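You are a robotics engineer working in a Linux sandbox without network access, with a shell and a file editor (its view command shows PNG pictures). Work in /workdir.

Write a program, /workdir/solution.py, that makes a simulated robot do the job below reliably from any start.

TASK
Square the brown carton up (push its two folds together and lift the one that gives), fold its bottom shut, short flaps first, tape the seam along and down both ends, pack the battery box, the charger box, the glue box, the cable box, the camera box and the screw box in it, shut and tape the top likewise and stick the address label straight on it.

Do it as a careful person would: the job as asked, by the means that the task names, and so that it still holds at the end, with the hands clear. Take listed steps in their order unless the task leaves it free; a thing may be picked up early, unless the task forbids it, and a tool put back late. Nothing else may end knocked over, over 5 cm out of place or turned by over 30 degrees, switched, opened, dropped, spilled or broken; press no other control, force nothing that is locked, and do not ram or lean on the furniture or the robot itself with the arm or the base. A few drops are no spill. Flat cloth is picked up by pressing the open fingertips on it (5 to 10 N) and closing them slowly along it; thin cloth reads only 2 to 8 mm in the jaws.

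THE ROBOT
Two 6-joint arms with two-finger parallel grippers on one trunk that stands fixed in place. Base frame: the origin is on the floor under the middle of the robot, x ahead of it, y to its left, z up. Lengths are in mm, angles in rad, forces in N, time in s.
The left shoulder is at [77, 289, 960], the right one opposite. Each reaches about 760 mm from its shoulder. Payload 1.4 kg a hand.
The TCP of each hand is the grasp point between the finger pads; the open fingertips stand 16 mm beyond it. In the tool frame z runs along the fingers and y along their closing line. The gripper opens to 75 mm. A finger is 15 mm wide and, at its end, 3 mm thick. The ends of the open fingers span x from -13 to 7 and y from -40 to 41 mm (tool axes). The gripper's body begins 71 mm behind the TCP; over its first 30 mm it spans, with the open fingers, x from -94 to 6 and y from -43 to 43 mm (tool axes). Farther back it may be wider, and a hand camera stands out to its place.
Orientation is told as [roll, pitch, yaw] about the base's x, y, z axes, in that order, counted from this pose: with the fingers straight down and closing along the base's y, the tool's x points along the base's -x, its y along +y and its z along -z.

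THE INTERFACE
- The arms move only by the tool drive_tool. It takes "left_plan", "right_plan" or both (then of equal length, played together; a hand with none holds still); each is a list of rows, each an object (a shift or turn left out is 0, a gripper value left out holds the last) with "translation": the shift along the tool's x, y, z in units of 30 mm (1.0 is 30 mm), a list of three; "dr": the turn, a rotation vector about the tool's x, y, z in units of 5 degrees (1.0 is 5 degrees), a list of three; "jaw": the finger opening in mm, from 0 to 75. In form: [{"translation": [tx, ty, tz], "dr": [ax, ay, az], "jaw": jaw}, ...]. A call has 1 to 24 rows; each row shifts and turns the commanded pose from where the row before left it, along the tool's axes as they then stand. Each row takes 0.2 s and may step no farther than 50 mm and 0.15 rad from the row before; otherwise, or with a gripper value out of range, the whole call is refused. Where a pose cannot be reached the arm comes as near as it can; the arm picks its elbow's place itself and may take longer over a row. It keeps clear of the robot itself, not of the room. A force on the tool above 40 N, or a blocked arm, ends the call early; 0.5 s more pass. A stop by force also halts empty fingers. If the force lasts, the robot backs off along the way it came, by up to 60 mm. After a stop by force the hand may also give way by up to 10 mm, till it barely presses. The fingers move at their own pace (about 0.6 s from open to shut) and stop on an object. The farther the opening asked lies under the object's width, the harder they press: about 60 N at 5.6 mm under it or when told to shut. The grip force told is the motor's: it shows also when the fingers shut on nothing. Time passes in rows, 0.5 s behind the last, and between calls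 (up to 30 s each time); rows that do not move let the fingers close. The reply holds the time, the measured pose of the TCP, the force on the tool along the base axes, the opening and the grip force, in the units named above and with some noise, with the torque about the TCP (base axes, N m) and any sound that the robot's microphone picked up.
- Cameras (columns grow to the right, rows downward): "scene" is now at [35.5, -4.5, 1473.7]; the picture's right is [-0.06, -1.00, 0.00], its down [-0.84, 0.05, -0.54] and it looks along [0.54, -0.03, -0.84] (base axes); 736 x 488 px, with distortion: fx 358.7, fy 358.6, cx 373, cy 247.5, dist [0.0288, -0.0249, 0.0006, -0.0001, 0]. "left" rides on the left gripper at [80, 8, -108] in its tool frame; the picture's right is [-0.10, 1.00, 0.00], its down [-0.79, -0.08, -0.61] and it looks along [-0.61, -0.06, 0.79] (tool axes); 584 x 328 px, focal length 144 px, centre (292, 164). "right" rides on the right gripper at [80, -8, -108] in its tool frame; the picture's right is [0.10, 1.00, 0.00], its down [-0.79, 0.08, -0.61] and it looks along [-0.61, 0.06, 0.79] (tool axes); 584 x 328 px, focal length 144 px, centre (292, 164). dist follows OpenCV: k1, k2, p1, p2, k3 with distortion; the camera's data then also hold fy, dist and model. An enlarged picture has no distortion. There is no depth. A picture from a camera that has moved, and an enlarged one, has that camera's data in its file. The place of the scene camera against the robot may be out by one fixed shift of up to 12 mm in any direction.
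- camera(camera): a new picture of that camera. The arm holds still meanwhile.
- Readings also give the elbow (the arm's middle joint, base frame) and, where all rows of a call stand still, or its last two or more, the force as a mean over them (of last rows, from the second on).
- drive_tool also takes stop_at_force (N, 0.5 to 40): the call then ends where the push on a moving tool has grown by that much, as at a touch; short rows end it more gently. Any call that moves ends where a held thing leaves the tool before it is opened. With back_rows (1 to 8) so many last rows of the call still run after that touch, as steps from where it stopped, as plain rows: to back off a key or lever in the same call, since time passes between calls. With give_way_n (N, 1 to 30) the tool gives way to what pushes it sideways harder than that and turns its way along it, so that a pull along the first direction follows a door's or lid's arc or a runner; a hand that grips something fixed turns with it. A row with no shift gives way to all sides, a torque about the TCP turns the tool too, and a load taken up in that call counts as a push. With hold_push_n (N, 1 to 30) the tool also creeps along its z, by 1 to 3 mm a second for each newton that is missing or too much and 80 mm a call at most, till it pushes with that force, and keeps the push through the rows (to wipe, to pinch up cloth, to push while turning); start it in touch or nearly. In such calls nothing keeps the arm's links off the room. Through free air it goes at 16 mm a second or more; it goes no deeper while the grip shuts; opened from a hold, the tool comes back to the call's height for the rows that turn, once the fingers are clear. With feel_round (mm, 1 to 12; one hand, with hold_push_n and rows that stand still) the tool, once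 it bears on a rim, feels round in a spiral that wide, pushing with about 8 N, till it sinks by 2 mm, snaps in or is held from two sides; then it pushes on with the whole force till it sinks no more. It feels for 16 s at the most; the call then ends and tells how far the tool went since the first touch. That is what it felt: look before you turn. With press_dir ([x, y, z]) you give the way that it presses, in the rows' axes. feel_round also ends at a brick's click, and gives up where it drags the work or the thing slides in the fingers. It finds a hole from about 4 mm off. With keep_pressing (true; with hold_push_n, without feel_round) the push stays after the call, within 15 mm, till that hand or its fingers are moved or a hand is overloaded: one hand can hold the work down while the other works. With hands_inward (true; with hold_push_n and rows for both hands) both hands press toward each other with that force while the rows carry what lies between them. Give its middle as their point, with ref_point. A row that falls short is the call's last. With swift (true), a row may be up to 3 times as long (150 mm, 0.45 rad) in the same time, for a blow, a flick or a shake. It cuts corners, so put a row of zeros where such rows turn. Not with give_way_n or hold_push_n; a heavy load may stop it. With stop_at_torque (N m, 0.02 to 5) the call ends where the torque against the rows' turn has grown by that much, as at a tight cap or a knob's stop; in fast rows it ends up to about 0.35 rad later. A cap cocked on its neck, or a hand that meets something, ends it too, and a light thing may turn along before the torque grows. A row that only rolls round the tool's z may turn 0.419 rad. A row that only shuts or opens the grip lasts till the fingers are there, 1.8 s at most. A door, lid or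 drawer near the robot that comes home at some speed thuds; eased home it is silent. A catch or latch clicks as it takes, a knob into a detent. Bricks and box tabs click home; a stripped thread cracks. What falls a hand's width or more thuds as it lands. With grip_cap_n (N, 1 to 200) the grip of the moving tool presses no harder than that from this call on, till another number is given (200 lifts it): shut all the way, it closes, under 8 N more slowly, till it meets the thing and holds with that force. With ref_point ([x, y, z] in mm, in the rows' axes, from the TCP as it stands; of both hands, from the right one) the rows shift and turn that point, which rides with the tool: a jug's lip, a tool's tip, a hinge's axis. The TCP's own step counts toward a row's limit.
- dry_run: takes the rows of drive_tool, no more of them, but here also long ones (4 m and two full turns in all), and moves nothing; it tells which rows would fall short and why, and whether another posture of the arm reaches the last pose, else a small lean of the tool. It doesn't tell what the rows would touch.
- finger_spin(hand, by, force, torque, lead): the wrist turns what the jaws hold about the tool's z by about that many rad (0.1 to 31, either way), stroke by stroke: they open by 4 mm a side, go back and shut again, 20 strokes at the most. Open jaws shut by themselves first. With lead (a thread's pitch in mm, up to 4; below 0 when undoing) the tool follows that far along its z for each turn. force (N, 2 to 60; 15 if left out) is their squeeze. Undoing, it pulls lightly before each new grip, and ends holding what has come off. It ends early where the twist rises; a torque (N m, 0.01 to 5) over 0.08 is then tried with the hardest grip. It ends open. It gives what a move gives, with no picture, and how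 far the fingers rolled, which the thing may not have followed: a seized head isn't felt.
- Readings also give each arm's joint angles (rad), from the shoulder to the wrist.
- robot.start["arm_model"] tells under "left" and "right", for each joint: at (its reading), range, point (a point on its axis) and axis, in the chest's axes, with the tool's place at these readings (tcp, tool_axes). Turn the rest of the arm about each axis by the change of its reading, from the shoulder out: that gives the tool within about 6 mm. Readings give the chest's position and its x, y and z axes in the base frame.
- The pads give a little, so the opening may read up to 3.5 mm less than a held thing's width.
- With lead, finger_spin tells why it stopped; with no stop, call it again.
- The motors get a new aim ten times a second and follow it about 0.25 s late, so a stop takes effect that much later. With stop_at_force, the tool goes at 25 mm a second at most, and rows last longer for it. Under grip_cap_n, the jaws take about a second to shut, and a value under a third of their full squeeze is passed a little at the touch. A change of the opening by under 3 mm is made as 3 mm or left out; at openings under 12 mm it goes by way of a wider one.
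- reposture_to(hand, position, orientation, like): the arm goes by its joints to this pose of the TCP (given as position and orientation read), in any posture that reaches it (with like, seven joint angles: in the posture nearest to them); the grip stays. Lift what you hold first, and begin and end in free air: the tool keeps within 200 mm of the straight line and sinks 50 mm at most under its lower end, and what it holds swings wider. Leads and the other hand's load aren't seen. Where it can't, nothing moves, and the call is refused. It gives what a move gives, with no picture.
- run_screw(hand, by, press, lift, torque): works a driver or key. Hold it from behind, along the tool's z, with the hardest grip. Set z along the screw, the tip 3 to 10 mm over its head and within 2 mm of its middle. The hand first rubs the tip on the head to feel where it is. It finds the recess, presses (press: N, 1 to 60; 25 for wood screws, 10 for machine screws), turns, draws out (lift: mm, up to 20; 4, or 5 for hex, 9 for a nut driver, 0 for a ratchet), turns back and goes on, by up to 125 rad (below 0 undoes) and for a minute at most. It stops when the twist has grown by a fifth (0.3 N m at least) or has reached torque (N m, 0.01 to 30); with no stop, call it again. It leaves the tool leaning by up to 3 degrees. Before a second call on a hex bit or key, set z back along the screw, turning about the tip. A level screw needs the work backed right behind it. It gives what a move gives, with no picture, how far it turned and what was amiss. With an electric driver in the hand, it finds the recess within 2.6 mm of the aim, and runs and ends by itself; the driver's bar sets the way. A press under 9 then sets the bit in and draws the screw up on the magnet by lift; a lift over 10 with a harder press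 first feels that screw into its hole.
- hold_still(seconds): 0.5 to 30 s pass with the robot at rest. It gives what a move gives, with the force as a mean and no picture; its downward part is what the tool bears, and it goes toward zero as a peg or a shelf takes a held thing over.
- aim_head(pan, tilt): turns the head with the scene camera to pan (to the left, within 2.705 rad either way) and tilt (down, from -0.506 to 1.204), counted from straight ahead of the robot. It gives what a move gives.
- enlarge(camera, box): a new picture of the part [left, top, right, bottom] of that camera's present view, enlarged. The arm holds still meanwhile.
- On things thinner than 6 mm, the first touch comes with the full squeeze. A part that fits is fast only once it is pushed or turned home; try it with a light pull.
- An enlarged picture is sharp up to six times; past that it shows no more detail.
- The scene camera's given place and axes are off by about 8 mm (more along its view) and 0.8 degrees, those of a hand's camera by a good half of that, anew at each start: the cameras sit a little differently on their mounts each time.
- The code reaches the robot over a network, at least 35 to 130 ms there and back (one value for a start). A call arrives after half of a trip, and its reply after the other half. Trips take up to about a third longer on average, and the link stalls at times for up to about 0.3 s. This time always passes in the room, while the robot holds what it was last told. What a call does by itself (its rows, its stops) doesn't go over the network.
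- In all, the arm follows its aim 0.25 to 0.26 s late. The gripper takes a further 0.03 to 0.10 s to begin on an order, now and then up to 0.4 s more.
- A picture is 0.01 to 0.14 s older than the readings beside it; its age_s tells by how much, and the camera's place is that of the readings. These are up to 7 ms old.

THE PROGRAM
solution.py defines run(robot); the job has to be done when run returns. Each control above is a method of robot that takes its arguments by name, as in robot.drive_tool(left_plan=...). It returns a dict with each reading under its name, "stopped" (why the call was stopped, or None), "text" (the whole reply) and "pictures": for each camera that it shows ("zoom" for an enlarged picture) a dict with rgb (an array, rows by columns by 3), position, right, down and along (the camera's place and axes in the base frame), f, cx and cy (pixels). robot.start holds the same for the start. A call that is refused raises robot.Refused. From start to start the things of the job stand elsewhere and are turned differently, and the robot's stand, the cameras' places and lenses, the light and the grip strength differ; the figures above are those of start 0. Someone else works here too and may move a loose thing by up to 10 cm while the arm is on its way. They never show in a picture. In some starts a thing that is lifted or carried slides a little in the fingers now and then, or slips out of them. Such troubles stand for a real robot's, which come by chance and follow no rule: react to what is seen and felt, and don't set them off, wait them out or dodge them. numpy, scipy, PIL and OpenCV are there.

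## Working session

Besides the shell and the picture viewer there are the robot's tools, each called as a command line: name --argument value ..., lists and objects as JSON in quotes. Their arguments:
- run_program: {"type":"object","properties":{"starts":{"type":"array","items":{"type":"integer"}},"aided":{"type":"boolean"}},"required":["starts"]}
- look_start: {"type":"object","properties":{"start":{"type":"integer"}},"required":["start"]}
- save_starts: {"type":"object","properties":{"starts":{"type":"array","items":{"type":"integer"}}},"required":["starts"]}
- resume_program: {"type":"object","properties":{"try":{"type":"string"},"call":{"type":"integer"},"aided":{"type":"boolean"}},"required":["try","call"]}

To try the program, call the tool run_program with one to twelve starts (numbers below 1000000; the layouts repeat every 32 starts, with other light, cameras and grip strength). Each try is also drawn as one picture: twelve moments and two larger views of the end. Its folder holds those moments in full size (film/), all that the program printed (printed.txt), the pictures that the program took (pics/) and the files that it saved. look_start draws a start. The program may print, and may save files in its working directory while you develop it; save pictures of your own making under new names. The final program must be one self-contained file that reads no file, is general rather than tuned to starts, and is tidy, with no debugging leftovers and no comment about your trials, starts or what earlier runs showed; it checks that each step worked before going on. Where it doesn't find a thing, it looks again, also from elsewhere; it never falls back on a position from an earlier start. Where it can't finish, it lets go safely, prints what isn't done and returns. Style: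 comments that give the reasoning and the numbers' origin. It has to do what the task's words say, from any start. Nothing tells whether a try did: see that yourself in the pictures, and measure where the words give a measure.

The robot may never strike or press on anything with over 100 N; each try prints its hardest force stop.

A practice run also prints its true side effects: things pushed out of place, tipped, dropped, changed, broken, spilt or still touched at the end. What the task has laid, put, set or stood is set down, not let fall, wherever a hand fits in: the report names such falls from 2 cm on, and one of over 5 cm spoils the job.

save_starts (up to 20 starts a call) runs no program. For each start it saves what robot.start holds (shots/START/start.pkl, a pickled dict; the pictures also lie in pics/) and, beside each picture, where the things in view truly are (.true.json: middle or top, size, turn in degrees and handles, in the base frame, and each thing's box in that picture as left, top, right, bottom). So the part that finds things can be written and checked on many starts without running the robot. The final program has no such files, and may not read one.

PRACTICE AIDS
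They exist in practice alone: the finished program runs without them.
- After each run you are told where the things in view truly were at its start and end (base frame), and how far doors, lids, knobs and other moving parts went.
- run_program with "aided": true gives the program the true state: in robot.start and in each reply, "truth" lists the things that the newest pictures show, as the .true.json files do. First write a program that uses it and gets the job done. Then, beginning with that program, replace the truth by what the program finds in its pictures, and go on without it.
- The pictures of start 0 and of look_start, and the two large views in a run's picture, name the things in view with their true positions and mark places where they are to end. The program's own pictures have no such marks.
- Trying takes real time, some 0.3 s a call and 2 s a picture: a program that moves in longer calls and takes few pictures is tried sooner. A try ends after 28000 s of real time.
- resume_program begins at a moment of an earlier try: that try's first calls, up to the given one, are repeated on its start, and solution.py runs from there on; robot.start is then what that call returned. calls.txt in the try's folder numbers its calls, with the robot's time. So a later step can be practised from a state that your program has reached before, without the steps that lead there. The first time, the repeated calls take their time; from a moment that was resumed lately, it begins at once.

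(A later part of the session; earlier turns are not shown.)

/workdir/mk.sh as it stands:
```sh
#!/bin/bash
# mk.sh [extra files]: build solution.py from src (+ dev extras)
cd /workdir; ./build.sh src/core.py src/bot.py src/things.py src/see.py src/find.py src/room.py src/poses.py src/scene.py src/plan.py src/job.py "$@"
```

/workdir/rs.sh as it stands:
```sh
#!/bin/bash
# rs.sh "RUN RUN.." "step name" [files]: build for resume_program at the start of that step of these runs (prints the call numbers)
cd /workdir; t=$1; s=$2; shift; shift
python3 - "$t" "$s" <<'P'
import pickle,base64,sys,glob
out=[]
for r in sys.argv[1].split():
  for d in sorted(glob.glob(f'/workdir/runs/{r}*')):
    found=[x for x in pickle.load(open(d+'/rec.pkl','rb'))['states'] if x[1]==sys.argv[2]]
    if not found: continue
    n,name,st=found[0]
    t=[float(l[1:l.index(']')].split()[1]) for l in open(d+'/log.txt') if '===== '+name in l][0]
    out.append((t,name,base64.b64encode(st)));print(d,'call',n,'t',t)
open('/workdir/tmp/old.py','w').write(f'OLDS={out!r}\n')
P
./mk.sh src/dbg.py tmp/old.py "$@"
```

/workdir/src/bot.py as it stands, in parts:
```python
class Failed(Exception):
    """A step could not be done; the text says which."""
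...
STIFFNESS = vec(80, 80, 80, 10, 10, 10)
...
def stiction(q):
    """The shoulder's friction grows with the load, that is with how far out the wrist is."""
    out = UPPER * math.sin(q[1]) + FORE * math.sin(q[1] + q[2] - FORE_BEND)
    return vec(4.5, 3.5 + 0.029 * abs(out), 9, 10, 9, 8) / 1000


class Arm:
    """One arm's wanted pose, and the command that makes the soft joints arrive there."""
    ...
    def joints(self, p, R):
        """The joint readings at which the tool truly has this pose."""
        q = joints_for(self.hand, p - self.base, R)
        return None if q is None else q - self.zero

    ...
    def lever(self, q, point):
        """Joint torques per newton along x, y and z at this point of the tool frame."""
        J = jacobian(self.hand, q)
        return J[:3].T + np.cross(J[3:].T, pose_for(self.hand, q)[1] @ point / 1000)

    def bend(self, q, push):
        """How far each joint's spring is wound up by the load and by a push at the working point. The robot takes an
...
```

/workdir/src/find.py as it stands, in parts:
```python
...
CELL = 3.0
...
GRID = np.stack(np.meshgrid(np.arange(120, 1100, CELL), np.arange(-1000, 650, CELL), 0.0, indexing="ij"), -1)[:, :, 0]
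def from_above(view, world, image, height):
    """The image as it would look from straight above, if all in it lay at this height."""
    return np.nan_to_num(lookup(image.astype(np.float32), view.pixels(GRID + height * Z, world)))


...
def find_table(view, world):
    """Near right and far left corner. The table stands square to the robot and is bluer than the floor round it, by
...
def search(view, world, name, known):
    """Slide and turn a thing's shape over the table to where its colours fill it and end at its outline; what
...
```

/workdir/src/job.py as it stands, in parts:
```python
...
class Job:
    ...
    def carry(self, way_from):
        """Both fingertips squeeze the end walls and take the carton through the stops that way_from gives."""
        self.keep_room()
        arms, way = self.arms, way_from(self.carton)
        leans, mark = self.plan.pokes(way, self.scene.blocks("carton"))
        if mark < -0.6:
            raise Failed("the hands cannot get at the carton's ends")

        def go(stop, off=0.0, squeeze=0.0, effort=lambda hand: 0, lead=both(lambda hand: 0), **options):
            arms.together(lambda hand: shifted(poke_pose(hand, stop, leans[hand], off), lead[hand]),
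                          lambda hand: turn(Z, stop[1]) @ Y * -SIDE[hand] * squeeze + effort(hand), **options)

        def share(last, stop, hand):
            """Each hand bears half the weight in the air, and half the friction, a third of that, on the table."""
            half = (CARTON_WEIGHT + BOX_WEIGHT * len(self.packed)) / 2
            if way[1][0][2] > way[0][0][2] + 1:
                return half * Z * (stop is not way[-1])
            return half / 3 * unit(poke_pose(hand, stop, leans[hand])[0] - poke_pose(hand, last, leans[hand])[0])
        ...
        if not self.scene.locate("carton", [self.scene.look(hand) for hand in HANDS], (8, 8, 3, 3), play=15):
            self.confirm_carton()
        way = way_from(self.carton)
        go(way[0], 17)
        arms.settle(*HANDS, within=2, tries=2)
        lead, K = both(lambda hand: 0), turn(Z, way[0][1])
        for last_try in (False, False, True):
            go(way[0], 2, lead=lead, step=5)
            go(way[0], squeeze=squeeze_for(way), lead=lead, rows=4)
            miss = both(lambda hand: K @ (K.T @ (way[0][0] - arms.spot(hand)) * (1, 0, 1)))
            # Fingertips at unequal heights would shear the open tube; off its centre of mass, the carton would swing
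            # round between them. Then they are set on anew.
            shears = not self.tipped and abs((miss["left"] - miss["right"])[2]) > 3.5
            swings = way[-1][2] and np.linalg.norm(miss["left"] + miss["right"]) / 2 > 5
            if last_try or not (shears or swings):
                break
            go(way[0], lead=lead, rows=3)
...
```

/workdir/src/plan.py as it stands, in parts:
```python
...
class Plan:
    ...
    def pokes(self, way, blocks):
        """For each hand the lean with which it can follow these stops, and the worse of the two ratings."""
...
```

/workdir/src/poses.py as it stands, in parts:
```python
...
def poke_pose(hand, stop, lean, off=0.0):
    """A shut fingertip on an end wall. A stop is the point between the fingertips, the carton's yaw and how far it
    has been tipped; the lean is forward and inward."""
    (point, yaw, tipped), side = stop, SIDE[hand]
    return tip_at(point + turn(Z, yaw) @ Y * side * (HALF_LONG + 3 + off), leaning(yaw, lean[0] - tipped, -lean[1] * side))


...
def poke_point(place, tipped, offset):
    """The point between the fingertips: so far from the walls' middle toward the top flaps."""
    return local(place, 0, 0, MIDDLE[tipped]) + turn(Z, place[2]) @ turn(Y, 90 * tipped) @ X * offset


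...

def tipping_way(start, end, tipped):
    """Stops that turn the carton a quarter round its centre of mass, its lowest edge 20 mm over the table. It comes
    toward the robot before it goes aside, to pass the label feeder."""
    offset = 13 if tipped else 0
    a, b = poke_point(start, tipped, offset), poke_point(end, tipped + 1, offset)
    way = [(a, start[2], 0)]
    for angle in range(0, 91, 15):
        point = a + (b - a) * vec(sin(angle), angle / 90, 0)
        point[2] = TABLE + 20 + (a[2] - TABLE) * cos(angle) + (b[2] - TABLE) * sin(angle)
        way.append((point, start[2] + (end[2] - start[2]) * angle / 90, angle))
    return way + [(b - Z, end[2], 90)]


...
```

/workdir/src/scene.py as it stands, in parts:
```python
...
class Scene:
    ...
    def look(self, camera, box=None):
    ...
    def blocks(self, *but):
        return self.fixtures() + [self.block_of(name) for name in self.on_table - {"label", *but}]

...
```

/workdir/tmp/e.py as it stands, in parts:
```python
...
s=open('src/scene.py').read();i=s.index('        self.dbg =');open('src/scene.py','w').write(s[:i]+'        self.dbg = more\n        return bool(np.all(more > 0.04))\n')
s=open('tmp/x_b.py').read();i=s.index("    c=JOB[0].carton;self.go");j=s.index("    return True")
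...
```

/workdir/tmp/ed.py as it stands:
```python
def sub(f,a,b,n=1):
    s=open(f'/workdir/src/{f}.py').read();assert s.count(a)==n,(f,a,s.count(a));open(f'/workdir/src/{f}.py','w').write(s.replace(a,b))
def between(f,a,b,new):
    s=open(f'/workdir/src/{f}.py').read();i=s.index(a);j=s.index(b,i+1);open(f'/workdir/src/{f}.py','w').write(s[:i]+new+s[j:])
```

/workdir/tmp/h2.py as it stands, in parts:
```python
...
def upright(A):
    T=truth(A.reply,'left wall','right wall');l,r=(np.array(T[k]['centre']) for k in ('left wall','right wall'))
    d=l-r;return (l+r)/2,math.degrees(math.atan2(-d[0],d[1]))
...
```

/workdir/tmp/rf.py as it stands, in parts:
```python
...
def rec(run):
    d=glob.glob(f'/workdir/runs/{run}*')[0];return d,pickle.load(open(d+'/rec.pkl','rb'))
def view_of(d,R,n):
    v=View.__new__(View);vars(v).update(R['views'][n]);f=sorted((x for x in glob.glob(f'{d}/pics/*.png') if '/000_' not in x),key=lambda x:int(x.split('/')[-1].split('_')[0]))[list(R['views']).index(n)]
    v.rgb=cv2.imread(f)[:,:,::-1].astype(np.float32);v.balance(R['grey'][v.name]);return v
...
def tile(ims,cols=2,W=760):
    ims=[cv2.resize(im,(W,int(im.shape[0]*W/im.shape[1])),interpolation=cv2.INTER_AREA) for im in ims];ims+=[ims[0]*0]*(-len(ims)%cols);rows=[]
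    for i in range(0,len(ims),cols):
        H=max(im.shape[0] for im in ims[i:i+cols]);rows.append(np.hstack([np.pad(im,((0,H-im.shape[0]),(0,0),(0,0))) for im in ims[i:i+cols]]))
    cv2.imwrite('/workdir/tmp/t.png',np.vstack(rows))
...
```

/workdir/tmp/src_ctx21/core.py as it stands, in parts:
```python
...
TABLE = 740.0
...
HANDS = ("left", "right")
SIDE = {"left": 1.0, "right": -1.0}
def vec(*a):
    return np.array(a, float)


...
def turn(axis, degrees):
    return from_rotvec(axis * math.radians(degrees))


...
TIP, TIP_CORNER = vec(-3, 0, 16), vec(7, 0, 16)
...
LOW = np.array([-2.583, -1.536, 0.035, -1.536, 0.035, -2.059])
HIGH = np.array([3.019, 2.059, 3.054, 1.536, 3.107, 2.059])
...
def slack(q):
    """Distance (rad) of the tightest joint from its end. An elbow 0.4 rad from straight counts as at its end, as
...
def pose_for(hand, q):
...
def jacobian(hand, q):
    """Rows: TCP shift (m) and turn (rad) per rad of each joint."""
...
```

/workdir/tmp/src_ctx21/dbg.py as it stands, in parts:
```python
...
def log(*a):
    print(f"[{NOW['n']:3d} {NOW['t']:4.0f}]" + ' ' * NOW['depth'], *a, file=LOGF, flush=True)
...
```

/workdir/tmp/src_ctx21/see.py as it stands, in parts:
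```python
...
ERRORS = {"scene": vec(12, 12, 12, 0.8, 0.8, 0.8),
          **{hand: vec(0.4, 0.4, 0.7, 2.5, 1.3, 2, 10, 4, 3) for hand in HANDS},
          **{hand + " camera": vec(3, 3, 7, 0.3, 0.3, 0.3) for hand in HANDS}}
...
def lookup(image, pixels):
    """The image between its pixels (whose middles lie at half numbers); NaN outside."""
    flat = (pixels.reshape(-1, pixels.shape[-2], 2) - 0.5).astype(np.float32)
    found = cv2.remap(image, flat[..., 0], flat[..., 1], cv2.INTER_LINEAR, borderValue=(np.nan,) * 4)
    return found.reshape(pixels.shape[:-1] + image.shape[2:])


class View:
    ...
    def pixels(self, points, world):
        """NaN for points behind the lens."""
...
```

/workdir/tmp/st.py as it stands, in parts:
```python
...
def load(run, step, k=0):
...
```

```bash
cd /workdir && cat > tmp/tipstat.py <<'E'
import glob,re,collections
R=collections.defaultdict(list)
for d in sorted(glob.glob('/workdir/runs/1[0-9][0-9]*')+glob.glob('/workdir/runs/09*')):
    try: L=open(d+'/log.txt').read()
    except: continue
    m=re.search(r'PLAN \[\s*(\S+)\s+(\S+)',L); s=re.search(r'===== stand it upright(.*?)=====',L,re.S)
    if m and s: R[int(float(m[1]))].append(f"{d[14:17]}_{d.split('start')[1]}:{s[1].count('> carry')}" if s[1].count('> carry')!=3 or float(m[1])<360 else '.')
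for k in sorted(R): print(k,' '.join(R[k]))
E
python3 tmp/tipstat.py; sed -n 10,53p src/plan.py
```

```text
340 099_14:6 102_14:3 111_46:3 121_1045:3 126_1070:34
355 094_18:3 094_21:4 098_18:3 111_50:3 126_1074:3 126_1077:3
370 . . . . . . . . .
385 . . . . . . . . . . . . . . . . . . . . . .
400 . . . . . . . . . . . . . . . . . . . . . . . . . . . . . . . . . . . . . . . . . . .
415 . . . . . . . . . . . . . .

class Plan:
    """The work places. Each is the one nearest to a handy spot at which all the poses of its step are in reach and
    clear of the fixtures. keep_out is the space that the steps need, as balls; loose things must leave it."""

    def __init__(self, scene):
        self.scene, self.near = scene, scene.world["table"][0][0]
        self.fixtures, self.keep_out, self.missed = scene.fixtures(), np.zeros((0, 4)), []
        flat, handy = scene.world["carton"][:3], vec(np.clip(self.near + 110, 400, 430), -50, 0)
        xs, ys = range(340, 461, 15), range(-5, -171, -15)
        self.tipping = self.choose(places_near(handy, xs, ys, [0]), self.tipping_needs)
        # Both arms reach a seam only when it runs slantwise, from far right to near left.
        self.taping = self.choose(places_near(vec(430, -105, 44), range(400, 451, 10), range(-75, -136, -10), (41, 44, 47)), self.taping_needs)
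        self.packing = self.choose([self.tipping] + places_near(self.tipping, xs, ys, [0]), self.packing_needs)
        self.keep_out_when_square = self.keep_out
        options = places_near(flat, range(425, 561, 15), range(-60, -281, -20), (-16, -8, 0, 8, 16))
        self.squaring = self.choose([flat] + options if abs(flat[2]) < 20 else options, self.squaring_needs)
        self.drag_route(flat)

    def choose(self, places, needs):
        """needs gives what the carton covers, a first rating and the poses, each with its push and its load."""
        best = -math.inf

        def rating(place):
            nonlocal best
            covered, mark, poses = needs(place)
            mark = min(mark, gap(covered, self.fixtures) / 12)
            for hand, pose, push, carried in poses if mark > best else ():
                mark = min(mark, self.scene.room(hand, pose, self.fixtures, push, carried=carried))
                if mark <= best:
                    break
            best = max(best, mark)
            return mark

        place, _ = best_of(places, rating)
        covered, _, poses = needs(place)
        self.keep_out = np.vstack([self.keep_out, covered, *(arm_balls(hand, pose, 0, carried) for hand, pose, _, carried in poses)])
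        self.keep_out = self.keep_out[self.keep_out[:, 2] - self.keep_out[:, 3] < TABLE + 75]
        return place

    def support(self, place, least):
        """The rating of a place that must be at least so far from the table's near edge."""
        return (place[0] - self.near - least) / 15
```

```bash
cd /workdir && python3 - <<'E'
exec(open('tmp/ed.py').read())
between('poses','def tipping_way','    way = [(a, start[2], 0)]','''def tipping_way(start, end, tipped, bias=0.0):
    """Stops that turn the carton a quarter, its lowest edge 20 mm over the table. Fingertips pass on little torque,
    so it is held at its centre of mass, or by bias nearer the robot: then its weight helps. It comes toward the robot
    before it goes aside, to pass the label feeder."""
    offset = 13 if tipped else 0
    a = poke_point(start, tipped, offset) - turn(Z, start[2]) @ X * bias
    b = poke_point(end, tipped + 1, offset) + bias * Z
''')
E
cat > tmp/x_tip.py <<'E'
import contextlib
_carry=Job.carry; _tw=tipping_way
def tipping_way(start,end,tipped,bias=0): return _tw(start,end,tipped,BIAS[tipped])
def carry(self,way_from):
    arms=self.arms; _t=arms.together; way=way_from(self.carton); tipped=self.tipped
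    if not way[-1][2]: return _carry(self,way_from)
    arms.without_pause=contextlib.nullcontext; seen=[]
    def together(*a,**k):
        _t(*a,**k)
        if k.get('step')==18:
            self.scene.look('scene'); t=TRUTH['brown carton']; seen.append((int(t['centre'][2]),t.get('tilt')))
    arms.together=together
    _carry(self,way_from); del arms.together; print(tipped,BIAS[tipped],self.plan.pokes(way,self.scene.blocks('carton'))[0],seen)
    if tipped==2: raise SystemExit
Job.carry=carry
E
echo "BIAS=[0,8,8]" > tmp/x_b.py; ./rs.sh 128_start1070 "stand it upright" tmp/x_tip.py tmp/x_b.py;  grep -n "tipping_way" src/*.py | cut -c1-150
```

```text
/workdir/runs/128_start1070 call 381 t 687.0
src/job.py:446:            self.carry(lambda start: tipping_way(start, self.plan.tipping, self.tipped))
src/plan.py:93:        way = tipping_way(place, self.tipping, 0)
src/plan.py:101:                yield from self.poking(tipping_way(place, place, tipped))
src/poses.py:184:def tipping_way(start, end, tipped, bias=0.0):
```

resume_program --try "runs/128_start1070" --call 381 --aided true

```text
start 1070: the program ran to its end; ended at 782 s after 76 calls; force stops 0; side effects: none; picture: runs/129_start1070/film.png
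truly, at the start (base frame, mm): brown carton middle [390.0, -205.0, 742.0], turned -90.0 degrees; battery box middle [285.0, -15.0, 749.0], turned 2.0 degrees; brown carton inside top [345.0, -205.0, 828.0], turned -90.0 degrees; charger box middle [240.0, 65.0, 757.0], turned -93.0 degrees; glue box middle [343.0, 63.0, 753.0], turned 13.0 degrees; cable box middle [415.0, -15.0, 752.0], turned -2.0 degrees; camera box middle [421.0, 141.0, 751.0], turned 111.0 degrees; screw box middle [286.0, 201.0, 750.0], turned 6.0 degrees; address label middle [565.0, 50.0, 815.0], turned -90.0 degrees; brown carton left bottom flap middle [300.0, -170.0, 749.0], turned to 0.0 degrees (shut 90.0, open 0.0); brown carton front bottom flap middle [296.0, -205.0, 742.0], turned to 0.0 degrees (shut 90.0, open 0.0); brown carton left wall middle [390.0, -170.0, 749.0], turned to 2.0 degrees (shut 90.0, open 0.0); brown carton back bottom flap middle [296.0, -375.0, 752.0], turned to 0.0 degrees (shut 90.0, open 0.0); brown carton left top flap middle [480.0, -170.0, 749.0], turned to 0.0 degrees (shut 90.0, open 0.0); brown carton back wall middle [390.0, -375.0, 752.0], turned to 178.0 degrees (shut 90.0, open 0.0); brown carton front top flap middle [484.0, -205.0, 742.0], turned to 0.0 degrees (shut 90.0, open 0.0)
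truly, at the end (base frame, mm): brown carton middle [359.0, -7.0, 915.0], turned -90.0 degrees; battery box middle [439.0, 334.0, 749.0], turned 1.0 degrees; charger box middle [334.0, 333.0, 757.0], turned 92.0 degrees; glue box middle [375.0, 258.0, 753.0], turned 0.0 degrees; cable box middle [425.0, 183.0, 752.0], turned 1.0 degrees; camera box middle [255.0, 333.0, 751.0], turned 91.0 degrees; screw box middle [256.0, 244.0, 750.0], turned -90.0 degrees; address label middle [565.0, 50.0, 815.0], turned -90.0 degrees; brown carton right wall middle [359.0, -127.0, 828.0], turned to 91.4 degrees (shut 90.0, open 0.0); brown carton left wall middle [359.0, 117.0, 829.0], turned to 91.4 degrees (shut 90.0, open 0.0); brown carton right top flap middle [269.0, -127.0, 829.0], turned to -0.0 degrees (shut 90.0, open 0.0); brown carton left top flap middle [270.0, 117.0, 829.0], turned to 0.0 degrees (shut 90.0, open 0.0); brown carton front bottom flap middle [410.0, -7.0, 872.0], turned to 90.2 degrees (shut 90.0, open 0.0); brown carton back wall middle [359.0, -3.0, 742.0], turned to 88.6 degrees (shut 90.0, open 0.0); brown carton back top flap middle [265.0, -3.0, 742.0], turned to 0.8 degrees (shut 90.0, open 0.0); brown carton front top flap middle [265.0, -7.0, 915.0], turned to 0.9 degrees (shut 90.0, open 0.0)
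truly, parts that move: brown carton left bottom flap turns from 90 (shut) to 0 (open) degrees: 0 at the start, -1 to 156.4 on the way, 91.9 at the end; brown carton front bottom flap turns from 90 (shut) to 0 (open) degrees: 0 at the start, -1.9 to 90.4 on the way, 90.2 at the end; brown carton left wall turns from 90 (shut) to 0 (open) degrees: 2 at the start, 2 to 135 on the way, 91.4 at the end; brown carton back bottom flap turns from 90 (shut) to 0 (open) degrees: 0 at the start, -1.7 to 90.4 on the way, 90.3 at the end; brown carton left top flap turns from 90 (shut) to 0 (open) degrees: 0 at the start, 0 to 0 on the way, 0 at the end; brown carton back wall turns from 90 (shut) to 0 (open) degrees: 178 at the start, 45 to 178 on the way, 88.6 at the end; brown carton front top flap turns from 90 (shut) to 0 (open) degrees: 0 at the start, -1.1 to 1.4 on the way, 0.9 at the end; brown carton back top flap turns from 90 (shut) to 0 (open) degrees: 0 at the start, -0.8 to 2.1 on the way, 0.8 at the end
1 8 {'left': (58, 58), 'right': (58, 50)} [(896, 89), (952, 122), (977, 167), (969, 153), (957, 150), (935, 154), (918, 179), (915, 180)]
2 8 {'left': (58, 58), 'right': (58, 58)} [(937, 179), (916, 179), (915, 180), (915, 180), (915, 180), (915, 180), (915, 180), (915, 180)]
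```

```bash
cd /workdir && cat > tmp/a.py <<'E'
exec(open('/workdir/tmp/rf.py').read().split("if __name__")[0])
np.set_printoptions(precision=2,suppress=True,linewidth=200)
d,R=rec('128_start1070'); world,arm,*_=pickle.loads(R['states'][-1][2])
print(LOW,HIGH)
for x,lean in ((331,(58,58)),(400,(70,42))):
  for hand in ('left',):
    a=Arm.__new__(Arm); vars(a).update(arm[hand]); a.load=(0.0,np.zeros(3)); a.point=TIP
    way=tipping_way(vec(x,-9,0),vec(x+9,-5,0),2); 
    for stop in way[:6]:
        pose=poke_pose(hand,stop,lean); q=a.joints(*pose); push=Y*-SIDE[hand]*10
        b=a.bend(q,push); c=pose_for(hand,q+b)
        J=jacobian(hand,q); L=a.lever(q,TIP); C=L.T@(L/STIFFNESS[:,None])*1000
        print(lean,stop[2],q,b,'%.2f'%slack(q+b),'comply y %.1f'%C[1,1],'tip lead',(c[0]+c[1]@TIP)-(pose[0]+pose[1]@TIP), 'fric N',np.round(stiction(q)*STIFFNESS/np.abs(L[:,1]),1)[[0,4]])
E
python3 -W ignore tmp/a.py; grep -n "def slack" -A8 src/core.py; grep -n "^TIP" -B2 src/*.py | cut -c1-200; sed -n 420,440p runs/129_start1070/log.txt | cut -c1-100; tail -22 runs/129_start1070/log.txt | head -8 | cut -c1-140
```

```text
[-2.58 -1.54  0.04 -1.54  0.04 -2.06] [3.02 2.06 3.05 1.54 3.11 2.06]
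(58, 58) 0 [ 0.18  0.42  2.99 -1.47  0.74  0.16] [ 0.03 -0.   -0.01 -0.02 -0.09  0.02] 0.04 comply y 1.8 tip lead [-17.65 -18.91  24.3 ] fric N [1.4 1. ]
(58, 58) 0 [ 0.18  0.22  2.99 -1.28  0.74  0.16] [ 0.03 -0.   -0.01 -0.02 -0.09  0.02] 0.07 comply y 1.8 tip lead [-18.03 -18.82  24.67] fric N [1.4 1. ]
(58, 58) 15 [ 0.15  0.01  2.8  -0.65  0.7   0.19] [ 0.03 -0.   -0.01 -0.02 -0.09  0.02] 0.26 comply y 1.8 tip lead [-14.78 -19.02  24.19] fric N [1.4 1. ]
(58, 58) 30 [ 0.13  0.05  2.59 -0.23  0.66  0.21] [ 0.03 -0.   -0.01 -0.02 -0.09  0.02] 0.47 comply y 1.9 tip lead [-11.69 -19.23  22.23] fric N [1.3 1. ]
(58, 58) 45 [0.11 0.18 2.39 0.1  0.62 0.21] [ 0.03 -0.   -0.   -0.02 -0.09  0.02] 0.50 comply y 1.9 tip lead [ -8.91 -19.42  19.47] fric N [1.3 1. ]
(58, 58) 60 [0.1  0.37 2.19 0.38 0.59 0.2 ] [ 0.03 -0.   -0.   -0.02 -0.09  0.02] 0.47 comply y 1.9 tip lead [ -6.62 -19.54  16.19] fric N [1.3 1. ]
(70, 42) 0 [ 0.32  0.52  2.91 -1.65  1.17  0.13] [ 0.04 -0.   -0.01 -0.03 -0.13  0.03] -0.14 comply y 3.4 tip lead [-23.53 -34.18  33.46] fric N [1.1 0.7]
(70, 42) 0 [ 0.32  0.35  2.92 -1.49  1.17  0.13] [ 0.04 -0.   -0.01 -0.03 -0.13  0.03] 0.01 comply y 3.4 tip lead [-23.93 -34.02  33.79] fric N [1.1 0.7]
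(70, 42) 15 [ 0.28  0.06  2.74 -0.8   1.1   0.19] [ 0.04 -0.   -0.01 -0.04 -0.13  0.03] 0.33 comply y 3.4 tip lead [-18.93 -34.66  35.45] fric N [1.1 0.7]
(70, 42) 30 [ 0.24  0.05  2.5  -0.32  1.03  0.23] [ 0.04 -0.   -0.01 -0.04 -0.13  0.03] 0.57 comply y 3.4 tip lead [-14.04 -35.04  33.87] fric N [1.1 0.7]
(70, 42) 45 [0.21 0.18 2.24 0.06 0.97 0.24] [ 0.04 -0.   -0.01 -0.04 -0.13  0.03] 0.80 comply y 3.4 tip lead [ -9.55 -35.22  30.49] fric N [1.  0.7]
(70, 42) 60 [0.18 0.36 1.99 0.39 0.91 0.24] [ 0.04 -0.   -0.01 -0.04 -0.13  0.03] 0.75 comply y 3.4 tip lead [ -5.86 -35.21  26.08] fric N [1.  0.7]
117:def slack(q):
118-    """Distance (rad) of the tightest joint from its end. An elbow 0.4 rad from straight counts as at its end, as
119-    beyond that the readings tell less well where the hand is; of the reach that it has left, 10 mm count as 0.1 rad."""
120-    if q is None:
121-        return -1.0
122-    stretch = (UPPER + FORE) * (math.cos(0.2) - math.cos((q[2] - FORE_BEND) / 2))
123-    return float(min((q - LOW).min(), (HIGH - q).min(), stretch / 100))
124-
125-
src/core.py-76-
src/core.py-77-# The middle of the fingertips' ends, and their corner on the camera's side, in the tool frame.
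src/core.py:78:TIP, TIP_CORNER = vec(-3, 0, 16), vec(7, 0, 16)
[ 50  754]   FIT charger 1.00 [50] [329.9 332.1 -88.7] | true [334.0, 333.0, 757.0] 92.0 tilt 0 @50
[ 50  754]   FIT glue 0.90 [50] [370.6 256.2  -0.3] | true [375.0, 258.0, 753.0] 0.0 tilt 0 @50
[ 50  754]   FIT cable 0.91 [50] [419.  181.1  -0.2] | true [425.0, 183.0, 752.0] 1.0 tilt 0 @50
[ 50  754]   FIT camera 0.90 [50] [251.7 332.8 -89.9] | true [255.0, 333.0, 751.0] 91.0 tilt 0 @50
[ 50  754]   FIT screw 0.93 [50] [252.1 243.5 -90.5] | true [256.0, 244.0, 750.0] -90.0 tilt 0 @50
[ 51  759]  m21 l:[319 154 828] lag[2 1 1] P[0 0 0] w0 
[ 52  764]  m19 r:[ 314 -170  828] lag[ 4 -1  1] P[0 0 0] w0 
[ 54  764]  FIT carton 0.78 [53, 54] [339.4  -8.9  -0.6  91.6  90.   90.   90.   90.    0.    0.    0.    0.    2. ] | true inside [376.0, -
```

```bash
cd /workdir && cat > tmp/x_b.py <<'E'
BIAS=[0,0,0]
def squeeze_for(way): return 15.0 if way[-1][2] else 8.0
E
./rs.sh 128_start1070 "stand it upright" tmp/x_tip.py tmp/x_b.py
```

```text
/workdir/runs/128_start1070 call 381 t 687.0
```

resume_program --try "runs/128_start1070" --call 381 --aided true

```text
start 1070: the program ran to its end; ended at 782 s after 77 calls; force stops 0; side effects: none; picture: runs/130_start1070/film.png
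truly, at the start (base frame, mm): brown carton middle [390.0, -205.0, 742.0], turned -90.0 degrees; battery box middle [285.0, -15.0, 749.0], turned 2.0 degrees; brown carton inside top [345.0, -205.0, 828.0], turned -90.0 degrees; charger box middle [240.0, 65.0, 757.0], turned -93.0 degrees; glue box middle [343.0, 63.0, 753.0], turned 13.0 degrees; cable box middle [415.0, -15.0, 752.0], turned -2.0 degrees; camera box middle [421.0, 141.0, 751.0], turned 111.0 degrees; screw box middle [286.0, 201.0, 750.0], turned 6.0 degrees; address label middle [565.0, 50.0, 815.0], turned -90.0 degrees; brown carton left bottom flap middle [300.0, -170.0, 749.0], turned to 0.0 degrees (shut 90.0, open 0.0); brown carton front bottom flap middle [296.0, -205.0, 742.0], turned to 0.0 degrees (shut 90.0, open 0.0); brown carton left wall middle [390.0, -170.0, 749.0], turned to 2.0 degrees (shut 90.0, open 0.0); brown carton back bottom flap middle [296.0, -375.0, 752.0], turned to 0.0 degrees (shut 90.0, open 0.0); brown carton left top flap middle [480.0, -170.0, 749.0], turned to 0.0 degrees (shut 90.0, open 0.0); brown carton back wall middle [390.0, -375.0, 752.0], turned to 178.0 degrees (shut 90.0, open 0.0); brown carton front top flap middle [484.0, -205.0, 742.0], turned to 0.0 degrees (shut 90.0, open 0.0)
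truly, at the end (base frame, mm): brown carton middle [429.0, -3.0, 792.0], turned -88.0 degrees; battery box middle [439.0, 334.0, 749.0], turned 1.0 degrees; brown carton inside top [342.0, -6.0, 748.0], turned -88.0 degrees; charger box middle [334.0, 333.0, 757.0], turned 92.0 degrees; glue box middle [375.0, 258.0, 753.0], turned 0.0 degrees; cable box middle [425.0, 183.0, 752.0], turned 1.0 degrees; camera box middle [255.0, 333.0, 751.0], turned 91.0 degrees; screw box middle [256.0, 244.0, 750.0], turned -90.0 degrees; address label middle [565.0, 50.0, 815.0], turned -90.0 degrees; brown carton right wall middle [346.0, -126.0, 792.0], turned to 91.4 degrees (shut 90.0, open 0.0); brown carton left wall middle [338.0, 118.0, 792.0], turned to 91.4 degrees (shut 90.0, open 0.0); brown carton left top flap middle [338.0, 118.0, 882.0], turned to 0.0 degrees (shut 90.0, open 0.0); brown carton right top flap middle [346.0, -126.0, 882.0], turned to -0.0 degrees (shut 90.0, open 0.0); brown carton right bottom flap middle [346.0, -83.0, 746.0], turned to 89.9 degrees (shut 90.0, open 0.0); brown carton left bottom flap middle [339.0, 74.0, 746.0], turned to 90.9 degrees (shut 90.0, open 0.0); brown carton front bottom flap middle [386.0, -5.0, 742.0], turned to 90.2 degrees (shut 90.0, open 0.0)
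truly, parts that move: brown carton left bottom flap turns from 90 (shut) to 0 (open) degrees: 0 at the start, 0 to 94.6 on the way, 90.9 at the end; brown carton front bottom flap turns from 90 (shut) to 0 (open) degrees: 0 at the start, 0 to 90.3 on the way, 90.2 at the end; brown carton left wall turns from 90 (shut) to 0 (open) degrees: 2 at the start, 2 to 91.4 on the way, 91.4 at the end; brown carton back bottom flap turns from 90 (shut) to 0 (open) degrees: 0 at the start, 0 to 90.4 on the way, 90.2 at the end; brown carton left top flap turns from 90 (shut) to 0 (open) degrees: 0 at the start, 0 to 0 on the way, 0 at the end; brown carton back wall turns from 90 (shut) to 0 (open) degrees: 178 at the start, 88.6 to 178 on the way, 88.6 at the end; brown carton front top flap turns from 90 (shut) to 0 (open) degrees: 0 at the start, 0 to 0.9 on the way, 0.8 at the end; brown carton right wall turns from 90 (shut) to 0 (open) degrees: 91.3 at the start, 91.3 to 91.4 on the way, 91.4 at the end
1 0 {'left': (58, 58), 'right': (58, 42)} [(897, 90), (933, 105), (962, 119), (977, 134), (977, 148), (963, 163), (934, 178), (918, 179)]
2 0 {'left': (58, 58), 'right': (58, 58)} [(936, 180), (941, 164), (933, 148), (912, 130), (885, 116), (850, 101), (807, 86), (797, 90)]
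```

```bash
cd /workdir && cp tmp/src_ctx21/poses.py tmp/p_old.py && python3 - <<'E'
exec(open('tmp/ed.py').read())
between('poses','def tipping_way','    way = [(a, start[2], 0)]','''def tipping_way(start, end, tipped):
    """Stops that turn the carton a quarter round its centre of mass, its lowest edge 20 mm over the table. It comes
    toward the robot before it goes aside, to pass the label feeder."""
    offset = 13 if tipped else 0
    a, b = poke_point(start, tipped, offset), poke_point(end, tipped + 1, offset)
''')
sub('job','''            raise Failed("the hands cannot get at the carton's ends")
''','''            raise Failed("the hands cannot get at the carton's ends")
        # Once taped it cannot shear, and is turned with as much more squeeze as the arms have room for.
        firm = squeeze_for(way) * (1.5 if self.tipped and way[-1][2] else 1)
''')
sub('job','squeeze=squeeze_for(way),','squeeze=firm,',2)
E
sed -n 51,160p runs/126_start1078/log.txt | grep -n "> \|thud\|FIT camera\|EXC" | cut -c1-150 | head -40; grep -n "thud" runs/126_start1078/log.txt | cut -c1-150; grep -n "FIT camera" runs/126_start1078/log.txt | cut -c1-100 | awk 'NR>3' | head -30
```

```text
2:[ 48   85] > make_room
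3:[ 48   85]  > park battery
4:[ 48   85]   > take battery
14:[ 57  100]   > put left [368. 450. -45.]
23:[ 65  111]  > park cable
24:[ 65  111]   > take cable
35:[ 75  123]   > put left [398. 330. -45.]
44:[ 83  133]  > park gun
45:[ 83  133]   > take gun
49:[ 85  136]   > take gun
60:[ 95  146]   > put right [ 453. -597.   20.]
67:[101  154]  > park camera
68:[101  154]   > take camera
70:[103  156]    FIT camera 0.46 [103] [565.7 332.1 -50.1] | true None
71:[103  156]    FIT camera 0.34 [103] [569.7 337.  -34.3] | true None
72:[103  156]    FIT camera 0.98 [103] [563.2 329.2 -64.6] | true None
73:[103  156]   > take camera
75:[105  162]    FIT camera 1.00 [105] [564.9 328.8 -68.4] | true None
83:[112  170]   > put left [233. 450. -45.]
88:[117  179]    m1 l:[233 452 746] lag[-1 -1  0] P[0 0 0] w57  thud
90:[119  181]    FIT camera 0.00 [119] [233. 450. -45.] | true None
91:[119  181]    FIT camera 0.00 [119] [233. 450. -35.] | true None
92:[119  181]    FIT camera 0.00 [119] [233. 450. -55.] | true None
93:[119  181]    FIT camera 0.00 [119] [233. 450. -25.] | true None
94:[119  181]    FIT camera 0.00 [119] [233. 450. -65.] | true None
95:[119  181]    FIT camera 0.00 [119] [233. 450. -15.] | true None
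96:[119  181]    FIT camera 0.00 [119] [233. 450. -75.] | true None
97:[119  181]    FIT camera 0.00 [119] [233. 450.  -5.] | true None
98:[119  181]    FIT camera 0.00 [119] [233. 450. -85.] | true None
99:[119  181]    FIT camera 0.00 [119] [233. 450. -45.] | true None
100:[119  181]    FIT camera 0.00 [119] [233. 450. -35.] | true None
101:[119  181]    FIT camera 0.00 [119] [233. 450. -55.] | true None
102:[119  181]    FIT camera 0.00 [119] [233. 450. -25.] | true None
103:[119  181]    FIT camera 0.00 [119] [233. 450. -65.] | true None
104:[119  181]    FIT camera 0.00 [119] [233. 450. -15.] | true None
105:[119  181]    FIT camera 0.00 [119] [233. 450. -75.] | true None
106:[119  181]    FIT camera 0.00 [119] [233. 450.  -5.] | true None
107:[119  181]    FIT camera 0.00 [119] [233. 450. -85.] | true None
138:[117  179]    m1 l:[233 452 746] lag[-1 -1  0] P[0 0 0] w57  thud
122:[103  156]    FIT camera 0.98 [103] [563.2 329.2 -64.6] | true None
125:[105  162]    FIT camera 1.00 [105] [564.9 328.8 -68.4] | true None
140:[119  181]    FIT camera 0.00 [119] [233. 450. -45.] | true None
141:[119  181]    FIT camera 0.00 [119] [233. 450. -35.] | true None
142:[119  181]    FIT camera 0.00 [119] [233. 450. -55.] | true None
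143:[119  181]    FIT camera 0.00 [119] [233. 450. -25.] | true None
144:[119  181]    FIT camera 0.00 [119] [233. 450. -65.] | true None
145:[119  181]    FIT camera 0.00 [119] [233. 450. -15.] | true None
146:[119  181]    FIT camera 0.00 [119] [233. 450. -75.] | true None
147:[119  181]    FIT camera 0.00 [119] [233. 450.  -5.] | true None
148:[119  181]    FIT camera 0.00 [119] [233. 450. -85.] | true None
149:[119  181]    FIT camera 0.00 [119] [233. 450. -45.] | true None
150:[119  181]    FIT camera 0.00 [119] [233. 450. -35.] | true None
151:[119  181]    FIT camera 0.00 [119] [233. 450. -55.] | true None
152:[119  181]    FIT camera 0.00 [119] [233. 450. -25.] | true None
153:[119  181]    FIT camera 0.00 [119] [233. 450. -65.] | true None
154:[119  181]    FIT camera 0.00 [119] [233. 450. -15.] | true None
155:[119  181]    FIT camera 0.00 [119] [233. 450. -75.] | true None
156:[119  181]    FIT camera 0.00 [119] [233. 450.  -5.] | true None
157:[119  181]    FIT camera 0.00 [119] [233. 450. -85.] | true None
167:[123  187]  FIT camera 0.00 [123] [233. 450. -45.] | true None
251:[184  306]   FIT camera 0.00 [184] [233. 450. -45.] | true None
325:[257  452]    FIT camera 0.00 [257] [233. 450. -45.] | true None
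450:[354  625]   FIT camera 0.00 [354] [233. 450. -45.] | true None
471:[377  661]   FIT camera 0.00 [377] [233. 450. -45.] | true None
506:[404  699]   FIT camera 0.00 [404] [233. 450. -45.] | true None
626:[520  892]   FIT camera 0.00 [520] [233. 450. -45.] | true None
627:[520  892]   FIT camera 0.00 [520] [233. 450. -35.] | true None
628:[520  892]   FIT camera 0.00 [520] [233. 450. -55.] | true None
629:[520  892]   FIT camera 0.00 [520] [233. 450. -25.] | true None
```

View /workdir/runs/126_start1078/film.png

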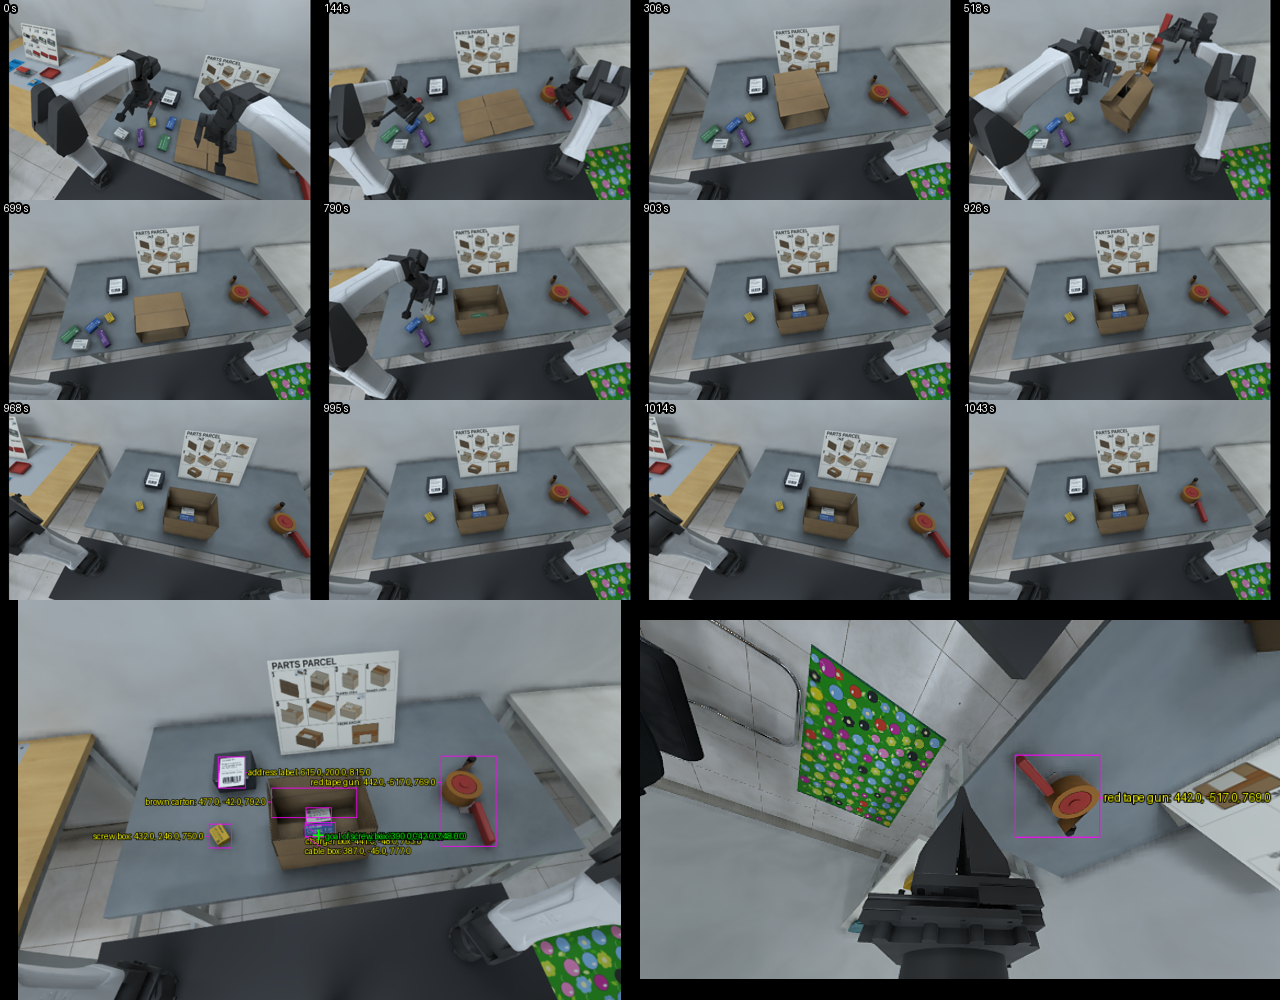

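```bash
cd /workdir && cat > tmp/tab.py <<'E'
exec(open('/workdir/tmp/rf.py').read().split("if __name__")[0])
def overview(d):
    R=pickle.load(open(d+'/rec.pkl','rb')); n=list(R['views'])[0]; return view_of(d,R,n),R['world']
if __name__=='__main__':
  ims=[]
  for r in sys.argv[1:]:
    v,w=overview(glob.glob(f'/workdir/runs/{r}*')[0])
    top=from_above(v,w,v.rgb,TABLE)[:,:,::-1].astype(np.uint8)
    warmth=cv2.GaussianBlur(v.tint[...,0]-v.tint[...,1],(0,0),1)
    m=from_above(v,w,np.clip(warmth*1000+80,0,255),TABLE)
    t=find_table(v,w); top=top.copy()
    for im in (top,):
        a=((t-GRID[0,0,:2])/CELL).astype(int); cv2.rectangle(im,(a[0][1],a[0][0]),(a[1][1],a[1][0]),(0,0,255),1)
    ims+=[top[::-1,::-1][120:],np.dstack([m]*3).astype(np.uint8)[::-1,::-1][120:]]
  tile(ims,2,760)
E
python3 -W ignore tmp/tab.py 126_start1078 125_start1063 125_start1068 126_start1079
```

```text
(no output)
```

View /workdir/tmp/t.png

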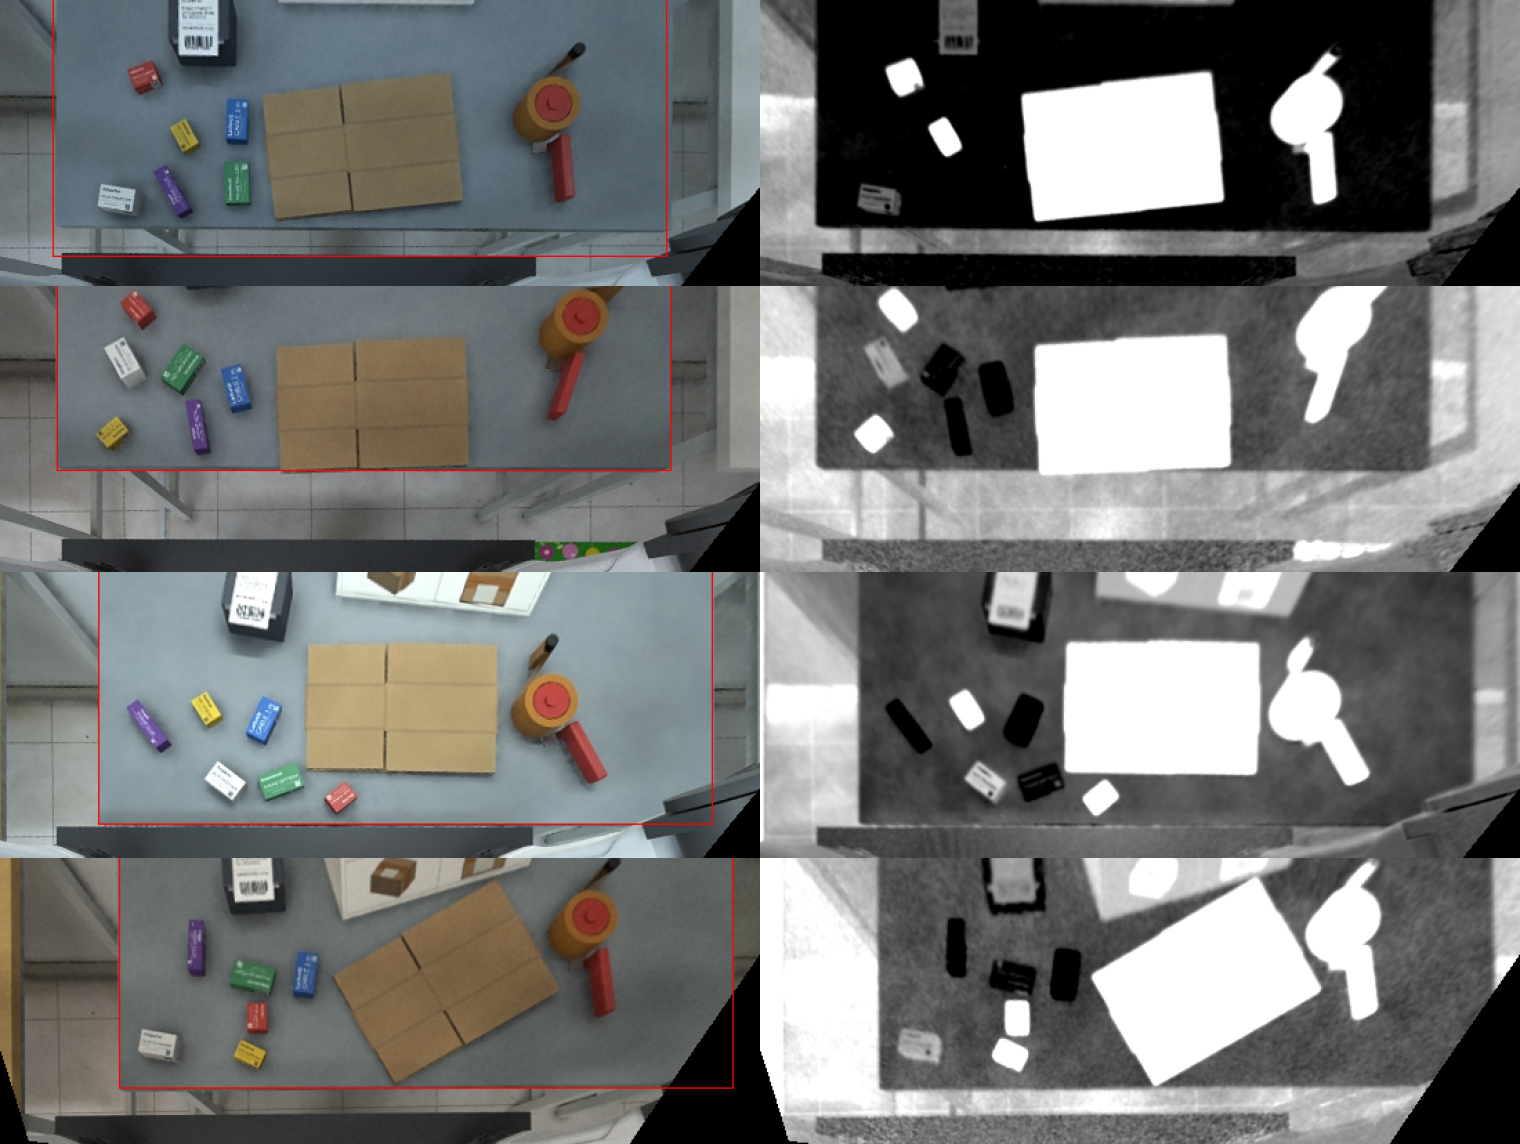

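```bash
cd /workdir && cat > tmp/grey.py <<'E'
exec(open('/workdir/tmp/rf.py').read().split("if __name__")[0])
np.set_printoptions(precision=3,suppress=True,linewidth=200)
S={}
for d in sorted(glob.glob('/workdir/runs/*_start*')):
    s=int(d.split('start')[1])
    try: R=pickle.load(open(d+'/rec.pkl','rb'))
    except Exception: continue
    if 'world' not in R or len(R['grey'])<3: continue
    w=dict(R['world']); w.update({k:0*e for k,e in ERRORS.items()}); out={}
    try:
      for cam in R['grey']:
        n=[k for k,v in R['views'].items() if v['name']==cam][0]; v=view_of(d,R,n)
        spots=np.array([[(x,y,TABLE) for x in range(360,700,8)] for y in range(-560,320,8)])
        rgb=v.rgb[:int(v.centre[1])] if cam in HANDS else v.rgb
        c=lookup(rgb,np.nan_to_num(v.pixels(spots,w),nan=-9)).reshape(-1,3); out[cam]=(c[np.isfinite(c).all(1)],R['grey'][cam])
      S[s]=out
    except Exception as e: pass
pickle.dump(S,open('/workdir/tmp/greys.pkl','wb')); print(len(S))
E
python3 -W ignore tmp/grey.py; cat > tmp/grey2.py <<'E'
import pickle,numpy as np
np.set_printoptions(precision=3,suppress=True,linewidth=200)
S=pickle.load(open('/workdir/tmp/greys.pkl','rb'))
def new(colours):
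    blue=np.log((colours[:,2]+1)/(colours[:,0]+1))
    low,high=np.percentile(blue,(70,90))
    grey=np.median(colours[(low<=blue)&(blue<=high)],axis=0)
    for _ in range(2):
        relative=colours/grey
        keep=(np.abs(relative-1).max(1)<0.3)&(np.ptp(relative,axis=1)<0.08); grey=np.median(colours[keep],axis=0)
    return grey,keep.mean()
for cam in ('scene','left','right'):
    rows=[]
    for s,o in S.items():
        c,g=o[cam]; n,k=new(c); r=n/g; rows.append((s,r.mean(),r[0]/r[2],k,np.ptp(n)/n.mean(),len(c)))
    r=np.array(rows); print(cam); print(np.percentile(r,[0,5,50,95,100],axis=0)[:,1:]); print(r[(np.abs(r[:,1]-1)>0.06)|(np.abs(r[:,2]-1)>0.025)][:12])
E
python3 -W ignore tmp/grey2.py
```

```text
92
scene
[[   0.998    0.907    0.402    0.003 4730.   ]
 [   1.       0.993    0.438    0.021 4730.   ]
 [   1.001    0.998    0.502    0.063 4730.   ]
 [   1.002    0.999    0.617    0.151 4730.   ]
 [   1.035    1.       0.666    0.269 4730.   ]]
[[1078.       1.035    0.907    0.564    0.269 4730.   ]]
left
[[   0.777    0.655    0.011    0.006  333.   ]
 [   0.938    0.955    0.225    0.02   350.1  ]
 [   1.       0.994    0.645    0.065  386.   ]
 [   1.054    1.       0.908    0.207 2265.   ]
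 [   2.795    1.005    0.964    0.571 2275.   ]]
[[  19.       1.24     0.938    0.579    0.106  361.   ]
 [  13.       0.93     0.997    0.861    0.057  397.   ]
 [   8.       0.827    0.655    0.011    0.549  366.   ]
 [  16.       1.064    0.974    0.864    0.087  353.   ]
 [  27.       0.777    0.808    0.067    0.571  359.   ]
 [  28.       0.964    0.974    0.665    0.17   361.   ]
 [  29.       0.836    0.968    0.15     0.021  373.   ]
 [  31.       0.861    0.97     0.132    0.041  349.   ]
 [1025.       1.194    0.949    0.631    0.082  363.   ]
 [1030.       1.027    0.972    0.703    0.035  367.   ]
 [1032.       2.795    0.712    0.011    0.23   360.   ]
 [1071.       0.975    0.959    0.597    0.261 2271.   ]]
right
[[   0.644    0.987    0.004    0.004  834.   ]
 [   0.817    0.993    0.017    0.012  842.1  ]
 [   0.976    1.       0.37     0.066  890.   ]
 [   1.004    1.813    0.773    0.473 2255.45 ]
 [   1.064    1.875    0.951    0.604 2268.   ]]
[[ 25.      0.932   0.997   0.497   0.063 890.   ]
 [ 26.      0.927   0.99    0.382   0.105 883.   ]
 [  4.      0.919   1.001   0.448   0.098 854.   ]
 [  0.      0.89    1.018   0.294   0.013 866.   ]
 [  3.      0.917   1.018   0.244   0.039 873.   ]
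 [  5.      0.805   1.875   0.951   0.505 851.   ]
 [  7.      0.906   1.019   0.568   0.011 875.   ]
 [ 10.      0.82    1.813   0.925   0.395 852.   ]
 [ 11.      0.884   1.018   0.356   0.056 860.   ]
 [ 12.      0.696   1.151   0.021   0.042 860.   ]
 [ 13.      0.923   1.735   0.098   0.508 867.   ]
 [ 15.      0.722   1.012   0.226   0.037 835.   ]]
```

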